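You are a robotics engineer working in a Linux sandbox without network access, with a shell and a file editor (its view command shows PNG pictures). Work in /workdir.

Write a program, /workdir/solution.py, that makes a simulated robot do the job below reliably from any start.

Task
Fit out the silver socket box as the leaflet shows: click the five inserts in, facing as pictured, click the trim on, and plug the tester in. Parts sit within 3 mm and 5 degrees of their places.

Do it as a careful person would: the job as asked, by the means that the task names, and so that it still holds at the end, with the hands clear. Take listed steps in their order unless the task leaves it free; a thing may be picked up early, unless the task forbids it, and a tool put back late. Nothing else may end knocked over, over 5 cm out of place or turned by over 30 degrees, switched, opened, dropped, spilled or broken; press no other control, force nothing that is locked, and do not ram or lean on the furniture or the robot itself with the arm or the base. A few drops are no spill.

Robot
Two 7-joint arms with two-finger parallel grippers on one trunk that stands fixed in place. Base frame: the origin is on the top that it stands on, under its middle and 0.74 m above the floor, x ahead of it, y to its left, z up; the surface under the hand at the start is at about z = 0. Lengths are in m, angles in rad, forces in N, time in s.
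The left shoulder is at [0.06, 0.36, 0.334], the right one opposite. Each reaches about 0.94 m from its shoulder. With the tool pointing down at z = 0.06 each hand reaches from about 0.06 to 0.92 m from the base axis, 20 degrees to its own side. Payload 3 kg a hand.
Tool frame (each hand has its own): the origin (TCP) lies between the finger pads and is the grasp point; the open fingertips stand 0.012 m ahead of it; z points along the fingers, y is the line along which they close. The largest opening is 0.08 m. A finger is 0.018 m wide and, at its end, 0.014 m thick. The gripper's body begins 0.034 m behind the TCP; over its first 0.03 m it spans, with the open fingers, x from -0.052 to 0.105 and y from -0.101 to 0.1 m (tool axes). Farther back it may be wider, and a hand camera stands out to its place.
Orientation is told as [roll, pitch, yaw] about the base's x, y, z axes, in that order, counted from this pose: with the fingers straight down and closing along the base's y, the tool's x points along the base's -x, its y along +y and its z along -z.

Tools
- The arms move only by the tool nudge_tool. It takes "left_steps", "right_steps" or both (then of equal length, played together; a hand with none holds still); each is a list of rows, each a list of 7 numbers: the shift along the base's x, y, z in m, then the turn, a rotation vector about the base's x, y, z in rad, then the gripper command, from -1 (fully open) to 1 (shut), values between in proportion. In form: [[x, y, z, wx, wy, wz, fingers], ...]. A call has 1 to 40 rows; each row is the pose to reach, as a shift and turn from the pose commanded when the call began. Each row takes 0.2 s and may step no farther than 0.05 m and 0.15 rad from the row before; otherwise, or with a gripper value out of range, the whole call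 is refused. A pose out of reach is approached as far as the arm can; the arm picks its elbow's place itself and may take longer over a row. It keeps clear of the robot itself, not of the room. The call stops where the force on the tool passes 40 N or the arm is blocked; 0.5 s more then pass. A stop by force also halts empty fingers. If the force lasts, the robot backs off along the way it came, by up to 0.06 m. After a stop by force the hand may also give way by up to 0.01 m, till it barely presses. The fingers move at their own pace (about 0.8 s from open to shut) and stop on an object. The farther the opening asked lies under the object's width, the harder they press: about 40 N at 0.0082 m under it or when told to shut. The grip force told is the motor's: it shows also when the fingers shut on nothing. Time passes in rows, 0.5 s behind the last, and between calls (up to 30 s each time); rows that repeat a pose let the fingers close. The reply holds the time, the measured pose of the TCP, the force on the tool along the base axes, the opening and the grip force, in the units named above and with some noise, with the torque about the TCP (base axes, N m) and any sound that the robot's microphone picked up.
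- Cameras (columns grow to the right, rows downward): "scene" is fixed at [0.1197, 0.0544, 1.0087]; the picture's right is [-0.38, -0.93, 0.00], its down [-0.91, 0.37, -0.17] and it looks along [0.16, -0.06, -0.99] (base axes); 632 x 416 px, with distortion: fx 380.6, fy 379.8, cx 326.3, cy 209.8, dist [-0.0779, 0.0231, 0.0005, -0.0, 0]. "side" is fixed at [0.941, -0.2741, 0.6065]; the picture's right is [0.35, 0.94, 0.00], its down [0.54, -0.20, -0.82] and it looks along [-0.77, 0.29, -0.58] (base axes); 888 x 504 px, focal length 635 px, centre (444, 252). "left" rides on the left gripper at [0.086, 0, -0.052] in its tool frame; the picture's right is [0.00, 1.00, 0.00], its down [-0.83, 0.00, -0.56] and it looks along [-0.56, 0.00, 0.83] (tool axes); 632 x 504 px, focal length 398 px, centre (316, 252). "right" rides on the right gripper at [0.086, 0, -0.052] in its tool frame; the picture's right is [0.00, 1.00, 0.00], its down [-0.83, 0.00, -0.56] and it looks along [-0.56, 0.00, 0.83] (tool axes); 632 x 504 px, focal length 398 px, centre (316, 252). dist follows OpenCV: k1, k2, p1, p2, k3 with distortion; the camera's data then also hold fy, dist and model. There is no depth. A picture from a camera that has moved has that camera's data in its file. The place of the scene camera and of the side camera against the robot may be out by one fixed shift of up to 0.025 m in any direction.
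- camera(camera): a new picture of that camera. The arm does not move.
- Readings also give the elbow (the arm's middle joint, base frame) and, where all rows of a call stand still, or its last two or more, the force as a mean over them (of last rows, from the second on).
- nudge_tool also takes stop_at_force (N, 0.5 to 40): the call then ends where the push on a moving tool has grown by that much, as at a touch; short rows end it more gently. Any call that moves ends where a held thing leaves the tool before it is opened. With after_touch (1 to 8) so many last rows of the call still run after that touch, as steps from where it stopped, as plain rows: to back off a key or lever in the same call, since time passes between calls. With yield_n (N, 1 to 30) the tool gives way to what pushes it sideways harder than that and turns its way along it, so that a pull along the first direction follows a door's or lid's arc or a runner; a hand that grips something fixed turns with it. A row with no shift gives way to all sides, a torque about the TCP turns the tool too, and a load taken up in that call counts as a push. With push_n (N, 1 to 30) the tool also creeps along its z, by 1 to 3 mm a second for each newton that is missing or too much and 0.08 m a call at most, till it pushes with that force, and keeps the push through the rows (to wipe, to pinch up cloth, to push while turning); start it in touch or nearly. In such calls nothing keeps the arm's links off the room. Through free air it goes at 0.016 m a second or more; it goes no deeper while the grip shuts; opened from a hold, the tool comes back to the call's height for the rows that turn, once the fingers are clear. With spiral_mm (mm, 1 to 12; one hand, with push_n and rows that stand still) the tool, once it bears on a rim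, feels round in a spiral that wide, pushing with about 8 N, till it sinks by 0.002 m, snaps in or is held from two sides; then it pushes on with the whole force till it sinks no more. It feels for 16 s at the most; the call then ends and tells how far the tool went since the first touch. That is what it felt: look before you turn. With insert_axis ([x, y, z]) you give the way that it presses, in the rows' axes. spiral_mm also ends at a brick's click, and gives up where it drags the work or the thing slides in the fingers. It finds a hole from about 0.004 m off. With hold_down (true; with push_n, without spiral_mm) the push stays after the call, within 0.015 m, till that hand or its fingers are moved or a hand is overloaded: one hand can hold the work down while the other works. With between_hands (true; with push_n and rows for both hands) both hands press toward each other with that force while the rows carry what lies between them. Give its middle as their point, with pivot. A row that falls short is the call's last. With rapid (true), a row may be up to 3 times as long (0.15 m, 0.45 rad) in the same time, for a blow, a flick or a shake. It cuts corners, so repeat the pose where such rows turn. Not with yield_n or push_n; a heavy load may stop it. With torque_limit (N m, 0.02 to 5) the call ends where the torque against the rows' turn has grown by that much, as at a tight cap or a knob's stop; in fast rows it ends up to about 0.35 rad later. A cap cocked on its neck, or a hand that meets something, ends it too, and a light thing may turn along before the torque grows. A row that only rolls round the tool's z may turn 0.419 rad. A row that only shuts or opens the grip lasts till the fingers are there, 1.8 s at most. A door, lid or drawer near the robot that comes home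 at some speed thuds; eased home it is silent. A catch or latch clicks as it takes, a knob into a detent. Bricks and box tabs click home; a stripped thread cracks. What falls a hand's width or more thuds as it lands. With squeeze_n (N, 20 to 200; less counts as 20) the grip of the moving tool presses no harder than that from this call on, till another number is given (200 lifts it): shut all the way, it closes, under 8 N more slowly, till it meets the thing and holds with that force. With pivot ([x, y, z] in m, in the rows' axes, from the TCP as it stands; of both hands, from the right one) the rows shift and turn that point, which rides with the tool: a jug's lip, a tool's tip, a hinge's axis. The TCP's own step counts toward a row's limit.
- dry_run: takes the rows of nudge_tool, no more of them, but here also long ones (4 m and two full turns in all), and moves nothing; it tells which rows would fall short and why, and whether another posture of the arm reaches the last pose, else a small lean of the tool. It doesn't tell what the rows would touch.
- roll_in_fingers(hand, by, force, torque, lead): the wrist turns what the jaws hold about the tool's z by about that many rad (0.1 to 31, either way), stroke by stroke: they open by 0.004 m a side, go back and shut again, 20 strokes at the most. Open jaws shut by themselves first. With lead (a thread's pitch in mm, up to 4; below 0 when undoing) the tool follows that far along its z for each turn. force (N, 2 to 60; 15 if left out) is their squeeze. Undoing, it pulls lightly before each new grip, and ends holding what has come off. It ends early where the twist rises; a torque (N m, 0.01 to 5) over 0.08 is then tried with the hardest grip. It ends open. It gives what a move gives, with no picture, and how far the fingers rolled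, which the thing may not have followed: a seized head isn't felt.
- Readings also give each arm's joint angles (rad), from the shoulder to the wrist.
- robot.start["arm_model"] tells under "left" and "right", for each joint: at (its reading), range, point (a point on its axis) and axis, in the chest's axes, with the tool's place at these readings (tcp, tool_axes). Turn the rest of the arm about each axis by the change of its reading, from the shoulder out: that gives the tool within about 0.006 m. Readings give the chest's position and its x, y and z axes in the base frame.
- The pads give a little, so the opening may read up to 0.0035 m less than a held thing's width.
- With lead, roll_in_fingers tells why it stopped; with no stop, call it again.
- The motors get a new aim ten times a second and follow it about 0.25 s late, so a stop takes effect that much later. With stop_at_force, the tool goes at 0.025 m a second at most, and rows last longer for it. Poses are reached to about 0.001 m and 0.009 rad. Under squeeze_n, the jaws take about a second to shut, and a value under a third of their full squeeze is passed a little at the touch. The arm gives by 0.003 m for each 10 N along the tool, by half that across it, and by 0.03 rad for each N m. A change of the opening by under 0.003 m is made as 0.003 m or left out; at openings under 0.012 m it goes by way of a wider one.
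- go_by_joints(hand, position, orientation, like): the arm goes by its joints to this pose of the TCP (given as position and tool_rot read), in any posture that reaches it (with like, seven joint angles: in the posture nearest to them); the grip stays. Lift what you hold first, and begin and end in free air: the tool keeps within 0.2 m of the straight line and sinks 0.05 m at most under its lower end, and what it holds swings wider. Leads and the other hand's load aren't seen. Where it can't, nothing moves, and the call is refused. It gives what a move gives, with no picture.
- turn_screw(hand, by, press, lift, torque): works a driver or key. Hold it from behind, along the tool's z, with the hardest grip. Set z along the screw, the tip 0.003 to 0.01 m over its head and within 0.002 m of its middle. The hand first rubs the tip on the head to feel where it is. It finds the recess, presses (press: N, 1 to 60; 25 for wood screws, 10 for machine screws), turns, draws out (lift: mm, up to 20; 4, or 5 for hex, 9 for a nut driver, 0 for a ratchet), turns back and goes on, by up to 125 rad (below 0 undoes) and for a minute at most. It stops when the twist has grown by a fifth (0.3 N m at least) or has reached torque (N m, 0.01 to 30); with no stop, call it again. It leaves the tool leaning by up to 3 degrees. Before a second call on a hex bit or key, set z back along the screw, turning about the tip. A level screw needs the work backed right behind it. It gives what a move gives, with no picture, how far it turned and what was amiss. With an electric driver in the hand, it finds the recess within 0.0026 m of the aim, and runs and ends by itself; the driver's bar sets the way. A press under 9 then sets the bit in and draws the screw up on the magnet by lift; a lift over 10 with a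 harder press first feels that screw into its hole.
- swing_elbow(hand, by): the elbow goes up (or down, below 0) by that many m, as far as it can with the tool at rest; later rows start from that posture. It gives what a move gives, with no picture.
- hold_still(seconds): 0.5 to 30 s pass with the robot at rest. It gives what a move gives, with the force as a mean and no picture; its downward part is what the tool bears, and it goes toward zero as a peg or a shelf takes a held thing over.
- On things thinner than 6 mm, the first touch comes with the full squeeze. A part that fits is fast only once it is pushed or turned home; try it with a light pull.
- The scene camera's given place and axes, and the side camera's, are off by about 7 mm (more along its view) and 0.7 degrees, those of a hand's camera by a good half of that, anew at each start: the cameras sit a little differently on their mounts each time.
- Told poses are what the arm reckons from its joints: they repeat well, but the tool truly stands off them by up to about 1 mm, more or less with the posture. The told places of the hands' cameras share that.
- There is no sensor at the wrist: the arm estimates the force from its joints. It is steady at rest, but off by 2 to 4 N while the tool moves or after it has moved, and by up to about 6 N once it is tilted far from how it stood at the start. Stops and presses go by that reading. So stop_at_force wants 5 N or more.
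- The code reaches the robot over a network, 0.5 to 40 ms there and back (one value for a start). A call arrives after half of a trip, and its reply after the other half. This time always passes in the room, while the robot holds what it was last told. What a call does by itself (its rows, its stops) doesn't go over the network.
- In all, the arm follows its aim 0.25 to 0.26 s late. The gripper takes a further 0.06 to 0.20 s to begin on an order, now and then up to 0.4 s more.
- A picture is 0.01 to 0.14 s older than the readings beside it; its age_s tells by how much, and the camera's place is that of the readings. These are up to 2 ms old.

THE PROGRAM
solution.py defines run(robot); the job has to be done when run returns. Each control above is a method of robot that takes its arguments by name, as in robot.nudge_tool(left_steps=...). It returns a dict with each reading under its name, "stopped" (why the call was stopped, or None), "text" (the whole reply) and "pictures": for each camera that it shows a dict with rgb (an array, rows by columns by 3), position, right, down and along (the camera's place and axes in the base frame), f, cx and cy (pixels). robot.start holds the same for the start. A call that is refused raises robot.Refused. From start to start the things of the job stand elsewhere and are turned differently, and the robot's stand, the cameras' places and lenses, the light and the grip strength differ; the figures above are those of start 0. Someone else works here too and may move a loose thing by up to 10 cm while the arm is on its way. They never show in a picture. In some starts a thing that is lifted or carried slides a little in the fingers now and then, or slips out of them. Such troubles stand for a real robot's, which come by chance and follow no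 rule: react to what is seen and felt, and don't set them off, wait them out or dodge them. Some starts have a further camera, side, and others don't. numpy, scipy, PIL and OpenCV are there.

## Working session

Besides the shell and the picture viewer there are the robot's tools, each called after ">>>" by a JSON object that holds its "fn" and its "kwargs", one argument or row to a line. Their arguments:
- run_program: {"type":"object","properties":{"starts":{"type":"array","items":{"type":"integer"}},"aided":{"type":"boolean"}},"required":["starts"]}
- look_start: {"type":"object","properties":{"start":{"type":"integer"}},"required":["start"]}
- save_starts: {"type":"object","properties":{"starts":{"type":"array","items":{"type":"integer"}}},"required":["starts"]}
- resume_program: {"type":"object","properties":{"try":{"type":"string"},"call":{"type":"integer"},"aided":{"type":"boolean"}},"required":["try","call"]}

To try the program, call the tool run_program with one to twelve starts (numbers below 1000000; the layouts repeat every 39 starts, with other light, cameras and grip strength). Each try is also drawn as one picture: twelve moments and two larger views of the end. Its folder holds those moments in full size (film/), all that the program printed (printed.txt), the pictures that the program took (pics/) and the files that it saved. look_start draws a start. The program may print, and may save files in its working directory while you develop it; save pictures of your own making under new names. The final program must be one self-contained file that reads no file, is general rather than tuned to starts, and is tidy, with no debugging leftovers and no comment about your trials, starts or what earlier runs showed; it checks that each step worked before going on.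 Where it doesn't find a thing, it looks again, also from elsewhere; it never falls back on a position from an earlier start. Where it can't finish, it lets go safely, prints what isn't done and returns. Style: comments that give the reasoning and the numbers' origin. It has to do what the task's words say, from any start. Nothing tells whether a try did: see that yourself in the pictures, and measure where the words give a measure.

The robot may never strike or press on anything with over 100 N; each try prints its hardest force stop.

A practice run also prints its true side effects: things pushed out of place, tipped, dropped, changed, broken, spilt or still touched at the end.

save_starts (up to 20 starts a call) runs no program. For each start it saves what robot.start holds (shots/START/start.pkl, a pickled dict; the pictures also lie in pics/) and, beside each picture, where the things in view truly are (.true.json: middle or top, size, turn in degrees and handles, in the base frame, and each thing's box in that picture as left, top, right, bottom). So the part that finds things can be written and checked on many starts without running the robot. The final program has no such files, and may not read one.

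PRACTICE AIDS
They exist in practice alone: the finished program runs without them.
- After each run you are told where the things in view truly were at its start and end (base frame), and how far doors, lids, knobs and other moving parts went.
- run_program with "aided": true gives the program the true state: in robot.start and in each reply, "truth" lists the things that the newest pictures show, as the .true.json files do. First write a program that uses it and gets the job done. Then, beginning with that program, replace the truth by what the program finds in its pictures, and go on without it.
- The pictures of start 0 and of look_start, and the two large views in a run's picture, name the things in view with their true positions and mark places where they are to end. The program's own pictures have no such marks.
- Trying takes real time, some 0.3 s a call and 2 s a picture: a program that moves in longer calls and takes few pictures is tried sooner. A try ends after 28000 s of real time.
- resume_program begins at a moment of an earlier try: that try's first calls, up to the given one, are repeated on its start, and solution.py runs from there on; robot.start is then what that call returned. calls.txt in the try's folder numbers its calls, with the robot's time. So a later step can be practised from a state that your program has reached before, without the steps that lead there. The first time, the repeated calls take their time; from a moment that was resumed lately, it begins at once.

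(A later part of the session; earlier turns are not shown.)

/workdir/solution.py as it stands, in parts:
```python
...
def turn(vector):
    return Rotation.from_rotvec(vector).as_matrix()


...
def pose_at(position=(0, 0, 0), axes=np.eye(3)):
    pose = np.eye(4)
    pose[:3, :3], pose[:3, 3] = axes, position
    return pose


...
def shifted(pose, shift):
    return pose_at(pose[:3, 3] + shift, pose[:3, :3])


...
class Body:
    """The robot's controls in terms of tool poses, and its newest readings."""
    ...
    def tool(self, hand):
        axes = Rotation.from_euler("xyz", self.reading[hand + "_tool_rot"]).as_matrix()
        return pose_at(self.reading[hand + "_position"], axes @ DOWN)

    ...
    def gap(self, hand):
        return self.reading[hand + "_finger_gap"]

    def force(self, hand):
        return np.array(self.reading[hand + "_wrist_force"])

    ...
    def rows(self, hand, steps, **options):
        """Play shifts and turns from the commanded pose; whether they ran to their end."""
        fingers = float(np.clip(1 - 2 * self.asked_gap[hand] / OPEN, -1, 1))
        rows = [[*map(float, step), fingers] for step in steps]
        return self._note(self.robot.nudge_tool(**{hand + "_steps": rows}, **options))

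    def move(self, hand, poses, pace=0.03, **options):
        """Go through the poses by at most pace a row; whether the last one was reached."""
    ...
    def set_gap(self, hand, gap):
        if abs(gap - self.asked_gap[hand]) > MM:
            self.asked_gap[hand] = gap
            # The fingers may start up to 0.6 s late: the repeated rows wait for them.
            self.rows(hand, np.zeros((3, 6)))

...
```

>>> {"fn": "run_program", "kwargs": {
  "starts": [0],
  "aided": true
}}

```text
start 0: the program ran to its end; ended at 75 s after 77 calls; force stops 0; side effects: none; picture: runs/008_start0/film.png
truly, at the start (base frame, m): red breaker insert middle [0.469, -0.241, 0.019], turned 168.0 degrees; white socket insert middle [0.182, -0.081, 0.019], turned -116.0 degrees; black socket insert middle [0.294, -0.332, 0.019], turned 103.0 degrees; blue charger insert middle [0.397, 0.262, 0.019], turned -123.0 degrees; green network insert middle [0.236, 0.214, 0.019], turned -163.0 degrees; black trim frame middle [0.399, -0.055, 0.016], turned -93.0 degrees; yellow socket tester middle [0.187, 0.076, 0.018], turned 76.0 degrees; socket box leaflet middle [0.631, 0.033, 0.133], turned -104.0 degrees; tester stand middle [0.245, -0.245, 0.013], turned -90.0 degrees; trim rest middle [0.399, -0.055, 0.006], turned -93.0 degrees
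truly, at the end (base frame, m): red breaker insert middle [0.3, 0.079, 0.031], turned -90.0 degrees; white socket insert middle [0.182, -0.081, 0.019], turned -116.0 degrees; black socket insert middle [0.294, -0.332, 0.019], turned 103.0 degrees; blue charger insert middle [0.397, 0.262, 0.019], turned -123.0 degrees; green network insert middle [0.236, 0.214, 0.019], turned -163.0 degrees; black trim frame middle [0.399, -0.055, 0.016], turned -93.0 degrees; yellow socket tester middle [0.187, 0.076, 0.018], turned 76.0 degrees; trim rest middle [0.399, -0.055, 0.006], turned -93.0 degrees; socket box leaflet middle [0.631, 0.033, 0.133], turned -104.0 degrees; tester stand middle [0.245, -0.245, 0.013], turned -90.0 degrees
0.25 -0.02 18.21 -3.6   0.94 -7.92] [ 1.4  0.  -0.5] 0.0439 None 0
down [ 0.25 -0.02 15.61 -1.6  -0.07 -7.93] [ 0.2  0.6 -1. ] 0.0439 None 0
down [-0.15  0.08 14.11 -3.6  -1.06 -5.93] [ 1.   0.4 -0.9] 0.0439 None 0
down [ 0.15 -0.02 12.21 -3.6  -1.06 -5.93] [ 0.2  0.7 -2.3] 0.0439 None 0
down [ 0.15 -0.12 10.41 -3.6   0.94 -5.92] [ 0.6  1.2 -2.6] 0.0439 None 0
down [ 0.15  0.08  8.01 -3.6  -1.06 -5.93] [ 1.9  0.6 -2.3] 0.0439 None 0
down [ 0.15 -0.12  6.11 -3.6   0.94 -5.92] [ 0.8  0.7 -1.5] 0.0439 None 0
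open [ 0.15 -0.02  6.11 -3.6   0.94 -5.92] [ 1.   0.8 -1.3] 0.054 None 0
press [ 0.06 -0.21 13.17 -4.01  3.99  0.02] [-0.1 -1.  -1. ] 0.017 None 0
press [-0.04 -0.31 12.07 -4.01  3.99  0.02] [-0.4 -0.7 -1.3] 0.017 None 0
press [-0.04 -0.11 10.97 -4.01  3.99  0.02] [-0.5 -0.2 -1.5] 0.017 None 0
press [ 0.06 -0.11  9.77 -4.01  3.99  0.02] [-0.1 -0.8 -1.3] 0.017 None 0
press [-0.04  0.09  9.17 -4.01  3.99  0.02] [ 0.1 -0.4 -1.2] 0.017 None 0
press [ 0.06 -0.01  7.97 -4.01  3.99  0.02] [ 1.   0.  -0.7] 0.017 None 0
press [ 0.06 -0.21  6.77 -4.01  3.99  0.02] [ 0.4  0.1 -1.3] 0.017 None 0
press [-0.34  0.09  5.67 -5.01  3.98  0.02] [ 0.4 -0.5 -0.9] 0.017 None 0
press [-0.24  0.29  5.87 -4.01  3.99  0.02] [ 0.3 -0.4 -0.8] 0.017 None 0
press [ 0.06 -0.01  4.17 -4.01  3.99  0.02] [-0.3 -0.1 -0.5] 0.017 None 0
press [-0.04  0.29  3.17 -4.01  3.99  0.02] [-1.3 -0.2 -0.4] 0.017 None 0
press [-0.04 -0.01  2.17 -4.01  3.99  0.02] [-1.6 -0.1 -1. ] 0.017 None 0
press [ 0.06  0.09  1.67 -4.01  1.99  0.01] [ 0.3  0.4 -0.3] 0.017 None 0
press [ 0.16  0.19  1.47 -5.01  1.98  0.01] [0.  0.1 1.7] 0.017 None 0
press [ 0.26  0.29  1.47 -5.01  1.98  0.01] [-0.3 -0.7  4.7] 0.017 None 0
press [ 0.26  0.39  1.37 -5.01  1.98  0.01] [-0.7 -2.   7.7] 0.017 None 0
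press [ 0.26  0.39  1.37 -5.01  1.98  0.01] [-1.2 -3.  10.4] 0.017 None 0
press [ 0.36  0.39  1.27 -5.01  1.98  0.01] [-1.5 -3.9 13.4] 0.017 None 0
press [ 0.36  0.39  1.27 -5.01  1.98  0.01] [-2.  -4.9 16.4] 0.017 None 0
press [ 0.36  0.39  1.17 -5.01  1.98  0.01] [-2.4 -5.9 19.4] 0.017 None 0
press [ 0.36  0.39  0.37 -7.   -0.02 -0.  ] [-2.4 -7.6 20.7] 0.0168 None 0
press [ 0.36  0.39  0.37 -5.   -0.02 -0.  ] [-2.7 -6.7 22.6] 0.0168 None 0
press [ 0.36  0.39  0.37 -5.   -0.02 -0.  ] [-3.1 -7.6 25.4] 0.0168 None 0
press [ 0.36  0.39  0.37 -5.   -0.02 -0.  ] [-3.5 -8.5 28.2] 0.0168 None 0
press [ 0.36  0.39  0.37 -5.   -0.02 -0.  ] [-3.8 -9.5 31.2] 0.0168 None 0
seated 0.9025600370747008 [-0.26  0.36 -0.41 -4.16  0.72  0.5 ]
```

```bash
cd /workdir && head -58 runs/008_start0/printed.txt | grep -v '^   ' | cut -c1-200
```

```text
cal 0.9520166601608958 [300.5  -24.95  42.     0.1    0.01   2.42] [ 2.23 -1.82 -1.09 -0.73 -1.79 -2.  ]
Fit(score=np.float64(0.8740018797148076), pose=array([[-0.98, -0.2 ,  0.  ,  0.47],
right Grip(hold=array([[ 1.  , -0.  , -0.  ,  0.  ],
look 0.9039907343065549 [ 0.4  -0.44 -0.    0.65  1.05 -0.15]
[ 0.05 -0.02 -0.45  2.97 -1.78 -5.07]
closed 0.8462506459075774 [ 0.06 -0.38  0.32  0.86  1.63 -1.28]
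loose 0.8485406260120899 [-0.07  0.03  0.05  2.06  1.03  1.35]
held 0.7914943678497394 [-0.2  -0.24  0.06 -3.43  2.61  7.43]
box 0.5225215484455875 [ 0.65 -0.01  0.34  0.25  0.01 -0.23]
settle [-0.01  0.09  0.75 -0.63  0.87  4.23] [ 0.8  0.9 -2.3] 0.0439 None 0
settle [-0.01  0.09  0.55 -2.63  2.87  2.25] [ 0.8  1.  -2.3] 0.0439 None 0
held 0.780545678262725 [ 0.21  0.06 -0.09 -0.82 -1.98 -0.96]
box 0.5352602350854501 [-0.06  0.09 -0.06  0.14 -0.03  0.2 ]
settle [ 0.45 -0.12  0.21  5.41 -3.06  2.04] [ 0.7  0.6 -1.2] 0.0439 None 0
settle [-0.65  0.18 -0.19 -3.6   0.94 -7.92] [ 0.9 -0.3 -1.8] 0.0439 None 0
down [ 0.25  0.18 30.01 -3.6   0.94 -7.92] [ 0.8  0.1 -1.6] 0.0439 None 0
down [ 0.05  0.18 27.91 -3.6   0.94 -7.92] [ 0.2 -1.1 -0.6] 0.0439 None 0
down [ 0.25 -0.12 27.51 -1.6  -0.07 -5.93] [ 0.2 -2.4  3.2] 0.0439 None 0
down [ 0.25 -0.02 24.11 -3.6  -1.06 -6.93] [ 0.7 -0.4 -0.5] 0.0439 None 0
down [ 0.25 -0.02 22.31 -3.6   0.94 -6.92] [ 0.3 -1.  -0.8] 0.0439 None 0
down [ 0.15 -0.12 20.01 -3.6   0.94 -6.92] [0.9 0.  0. ] 0.0439 None 0
down [ 0.25 -0.02 18.21 -3.6   0.94 -7.92] [ 1.4  0.  -0.5] 0.0439 None 0
down [ 0.25 -0.02 15.61 -1.6  -0.07 -7.93] [ 0.2  0.6 -1. ] 0.0439 None 0
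down [-0.15  0.08 14.11 -3.6  -1.06 -5.93] [ 1.   0.4 -0.9] 0.0439 None 0
down [ 0.15 -0.02 12.21 -3.6  -1.06 -5.93] [ 0.2  0.7 -2.3] 0.0439 None 0
down [ 0.15 -0.12 10.41 -3.6   0.94 -5.92] [ 0.6  1.2 -2.6] 0.0439 None 0
down [ 0.15  0.08  8.01 -3.6  -1.06 -5.93] [ 1.9  0.6 -2.3] 0.0439 None 0
down [ 0.15 -0.12  6.11 -3.6   0.94 -5.92] [ 0.8  0.7 -1.5] 0.0439 None 0
open [ 0.15 -0.02  6.11 -3.6   0.94 -5.92] [ 1.   0.8 -1.3] 0.054 None 0
press [ 0.06 -0.21 13.17 -4.01  3.99  0.02] [-0.1 -1.  -1. ] 0.017 None 0
press [-0.04 -0.31 12.07 -4.01  3.99  0.02] [-0.4 -0.7 -1.3] 0.017 None 0
press [-0.04 -0.11 10.97 -4.01  3.99  0.02] [-0.5 -0.2 -1.5] 0.017 None 0
press [ 0.06 -0.11  9.77 -4.01  3.99  0.02] [-0.1 -0.8 -1.3] 0.017 None 0
press [-0.04  0.09  9.17 -4.01  3.99  0.02] [ 0.1 -0.4 -1.2] 0.017 None 0
press [ 0.06 -0.01  7.97 -4.01  3.99  0.02] [ 1.   0.  -0.7] 0.017 None 0
press [ 0.06 -0.21  6.77 -4.01  3.99  0.02] [ 0.4  0.1 -1.3] 0.017 None 0
press [-0.34  0.09  5.67 -5.01  3.98  0.02] [ 0.4 -0.5 -0.9] 0.017 None 0
press [-0.24  0.29  5.87 -4.01  3.99  0.02] [ 0.3 -0.4 -0.8] 0.017 None 0
press [ 0.06 -0.01  4.17 -4.01  3.99  0.02] [-0.3 -0.1 -0.5] 0.017 None 0
press [-0.04  0.29  3.17 -4.01  3.99  0.02] [-1.3 -0.2 -0.4] 0.017 None 0
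press [-0.04 -0.01  2.17 -4.01  3.99  0.02] [-1.6 -0.1 -1. ] 0.017 None 0
press [ 0.06  0.09  1.67 -4.01  1.99  0.01] [ 0.3  0.4 -0.3] 0.017 None 0
press [ 0.16  0.19  1.47 -5.01  1.98  0.01] [0.  0.1 1.7] 0.017 None 0
press [ 0.26  0.29  1.47 -5.01  1.98  0.01] [-0.3 -0.7  4.7] 0.017 None 0
press [ 0.26  0.39  1.37 -5.01  1.98  0.01] [-0.7 -2.   7.7] 0.017 None 0
press [ 0.26  0.39  1.37 -5.01  1.98  0.01] [-1.2 -3.  10.4] 0.017 None 0
press [ 0.36  0.39  1.27 -5.01  1.98  0.01] [-1.5 -3.9 13.4] 0.017 None 0
press [ 0.36  0.39  1.27 -5.01  1.98  0.01] [-2.  -4.9 16.4] 0.017 None 0
press [ 0.36  0.39  1.17 -5.01  1.98  0.01] [-2.4 -5.9 19.4] 0.017 None 0
press [ 0.36  0.39  0.37 -7.   -0.02 -0.  ] [-2.4 -7.6 20.7] 0.0168 None 0
press [ 0.36  0.39  0.37 -5.   -0.02 -0.  ] [-2.7 -6.7 22.6] 0.0168 None 0
press [ 0.36  0.39  0.37 -5.   -0.02 -0.  ] [-3.1 -7.6 25.4] 0.0168 None 0
```

```bash
cd /workdir && sed -n '36,50p' runs/008_start0/calls.txt; python - <<'EOF'
import cv2,glob,numpy as np
fs=sorted(glob.glob('runs/008_start0/pics/*right.png'));print(fs)
g=lambda im:np.clip(255*(im/255.)**.6,0,255).astype(np.uint8)
ims=[g(cv2.imread(f)[::-1,::-1][:380,100:530]) for f in fs[-6:]]
cv2.imwrite('v/a.png',np.vstack([np.hstack(ims[:3]),np.hstack(ims[3:])]))
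EOF
cd dev; cat > exp2.py <<'EOF'

def run(robot):
    np.set_printoptions(precision=2,suppress=True,linewidth=200)
    B=Body(robot);h='right';B.asked_gap[h]=0
    def show(tag):
        r=B.reading
        print(tag,B.tool(h)[:3,3]*1000,B.force(h),B.gap(h),{k:v for k,v in r.items() if not k.startswith(('left','right','chest','text','truth'))},r['text'].split(']]')[-1],[t for t in r.get('truth',[]) if 'red' in t['name']])
    show('start')
    T=B.tool(h)
    B.set_gap(h,.054);show('open')
    B.move(h,[shifted(T,.03*Z)]);show('up')
    B.asked_gap[h]=.017
    top=pose_at([*T[:2,3],.072],turn(-np.pi/2*Z)@T[:3,:3])
    B.move(h,[shifted(top,.015*Z),top])
    for k in range(12):
        B.rows(h,[[0,0,-.001,0,0,0],[0,0,-.002,0,0,0]]);show('press')
        if B.force(h)[2]>30: break
    B.move(h,[shifted(top,.06*Z)]);show('up')
EOF
cat parts/*.py exp2.py > ../solution.py
```

```text
36 44.1 s nudge_tool
37 45.0 s nudge_tool
38 45.9 s nudge_tool
39 46.8 s nudge_tool
40 47.8 s nudge_tool
41 48.7 s nudge_tool
42 49.6 s nudge_tool
43 49.6 s camera
44 50.9 s nudge_tool
45 50.9 s camera
46 51.9 s nudge_tool
47 51.9 s camera
48 53.6 s nudge_tool
49 55.0 s nudge_tool
50 55.7 s nudge_tool
['runs/008_start0/pics/000_right.png', 'runs/008_start0/pics/007_right.png', 'runs/008_start0/pics/010_right.png', 'runs/008_start0/pics/012_right.png', 'runs/008_start0/pics/015_right.png', 'runs/008_start0/pics/017_right.png', 'runs/008_start0/pics/023_right.png', 'runs/008_start0/pics/027_right.png', 'runs/008_start0/pics/031_right.png', 'runs/008_start0/pics/051_right.png', 'runs/008_start0/pics/053_right.png', 'runs/008_start0/pics/055_right.png', 'runs/008_start0/pics/089_right.png']
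```

View /workdir/v/a.png

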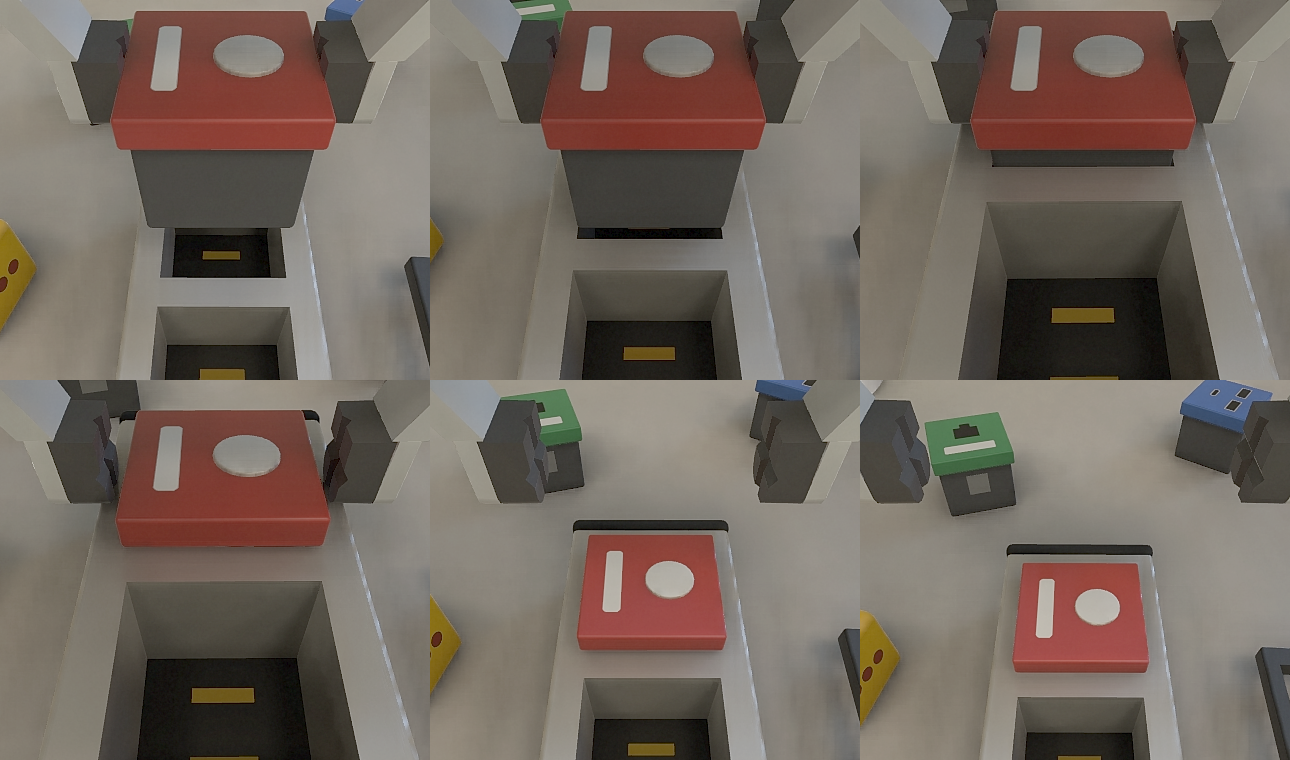

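>>> {"fn": "resume_program", "kwargs": {
  "try": "008_start0",
  "call": 42,
  "aided": true
}}

```text
start 0: the program ran to its end; ended at 65 s after 14 calls; force stops 0; side effects: none; picture: runs/009_start0/film.png
truly, at the start (base frame, m): red breaker insert middle [0.469, -0.241, 0.019], turned 168.0 degrees; white socket insert middle [0.182, -0.081, 0.019], turned -116.0 degrees; black socket insert middle [0.294, -0.332, 0.019], turned 103.0 degrees; blue charger insert middle [0.397, 0.262, 0.019], turned -123.0 degrees; green network insert middle [0.236, 0.214, 0.019], turned -163.0 degrees; black trim frame middle [0.399, -0.055, 0.016], turned -93.0 degrees; yellow socket tester middle [0.187, 0.076, 0.018], turned 76.0 degrees; socket box leaflet middle [0.631, 0.033, 0.133], turned -104.0 degrees; tester stand middle [0.245, -0.245, 0.013], turned -90.0 degrees; trim rest middle [0.399, -0.055, 0.006], turned -93.0 degrees
truly, at the end (base frame, m): red breaker insert middle [0.3, 0.079, 0.031], turned -90.0 degrees; white socket insert middle [0.182, -0.081, 0.019], turned -116.0 degrees; black socket insert middle [0.294, -0.332, 0.019], turned 103.0 degrees; blue charger insert middle [0.397, 0.262, 0.019], turned -123.0 degrees; green network insert middle [0.236, 0.214, 0.019], turned -163.0 degrees; black trim frame middle [0.399, -0.055, 0.016], turned -93.0 degrees; yellow socket tester middle [0.187, 0.076, 0.018], turned 76.0 degrees; trim rest middle [0.399, -0.055, 0.006], turned -93.0 degrees; socket box leaflet middle [0.631, 0.033, 0.133], turned -104.0 degrees; tester stand middle [0.245, -0.245, 0.013], turned -90.0 degrees
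t_top_z': [0.013, 0.051]}]
press [300.3  79.3  68.4] [ 0.6  0.  -1.8] 0.017 {'stopped': None, 't': 57.0, 'pictures': {}}  [{'name': 'red breaker insert', 'centre': [0.3, 0.079, 0.032], 'size': [0.045, 0.045, 0.038], 'yaw': -91.0, 'tilt': 0, 'foot_top_z': [0.013, 0.051]}]
press [300.2  79.4  66. ] [ 0.7 -0.6 -1.7] 0.017 {'stopped': None, 't': 58.0, 'pictures': {}}  [{'name': 'red breaker insert', 'centre': [0.3, 0.079, 0.032], 'size': [0.045, 0.045, 0.038], 'yaw': -91.0, 'tilt': 0, 'foot_top_z': [0.013, 0.051]}]
press [300.3  79.4  64.6] [ 0.4 -1.  -1.5] 0.017 {'stopped': None, 't': 58.9, 'pictures': {}}  [{'name': 'red breaker insert', 'centre': [0.3, 0.079, 0.032], 'size': [0.045, 0.045, 0.038], 'yaw': -91.0, 'tilt': 0, 'foot_top_z': [0.013, 0.051]}]
press [300.3  79.6  63.9] [ 0.1 -2.   4.2] 0.017 {'stopped': None, 't': 59.8, 'pictures': {}}  [{'name': 'red breaker insert', 'centre': [0.3, 0.079, 0.032], 'size': [0.045, 0.045, 0.038], 'yaw': -90.0, 'tilt': 0, 'foot_top_z': [0.013, 0.051]}]
press [300.5  79.7  63.8] [-0.7 -3.7  9.7] 0.017 {'stopped': None, 't': 60.7, 'pictures': {}}  [{'name': 'red breaker insert', 'centre': [0.3, 0.079, 0.032], 'size': [0.045, 0.045, 0.038], 'yaw': -90.0, 'tilt': 0, 'foot_top_z': [0.013, 0.051]}]
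press [300.6  79.7  63.8] [-1.6 -5.7 15.4] 0.017 {'stopped': None, 't': 61.6, 'pictures': {}}  [{'name': 'red breaker insert', 'centre': [0.3, 0.079, 0.032], 'size': [0.045, 0.045, 0.038], 'yaw': -90.0, 'tilt': 0, 'foot_top_z': [0.013, 0.051]}]
press [300.6  79.7  63.7] [-2.  -6.6 18.3] 0.017 {'stopped': None, 't': 62.5, 'pictures': {}}  [{'name': 'red breaker insert', 'centre': [0.3, 0.079, 0.032], 'size': [0.045, 0.045, 0.038], 'yaw': -90.0, 'tilt': 0, 'foot_top_z': [0.013, 0.051]}]
press [300.6  79.6  62.8] [-2.4 -7.9 24.5] 0.017 {'stopped': None, 't': 63.4, 'heard': 'snap', 'pictures': {}} 
heard: snap [{'name': 'red breaker insert', 'centre': [0.3, 0.079, 0.031], 'size': [0.045, 0.045, 0.038], 'yaw': -90.0, 'tilt': 0, 'foot_top_z': [0.012, 0.05]}]
press [300.7  79.6  62.8] [-3.5 -9.9 30.5] 0.017 {'stopped': None, 't': 64.3, 'pictures': {}}  [{'name': 'red breaker insert', 'centre': [0.3, 0.079, 0.031], 'size': [0.045, 0.045, 0.038], 'yaw': -90.0, 'tilt': 0, 'foot_top_z': [0.012, 0.05]}]
up [300.1  78.6 121.3] [ 0.9  0.9 -2.2] 0.017 {'stopped': None, 't': 65.5, 'pictures': {}}  [{'name': 'red breaker insert', 'centre': [0.3, 0.079, 0.031], 'size': [0.045, 0.045, 0.038], 'yaw': -90.0, 'tilt': 0, 'foot_top_z': [0.012, 0.05]}]
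```

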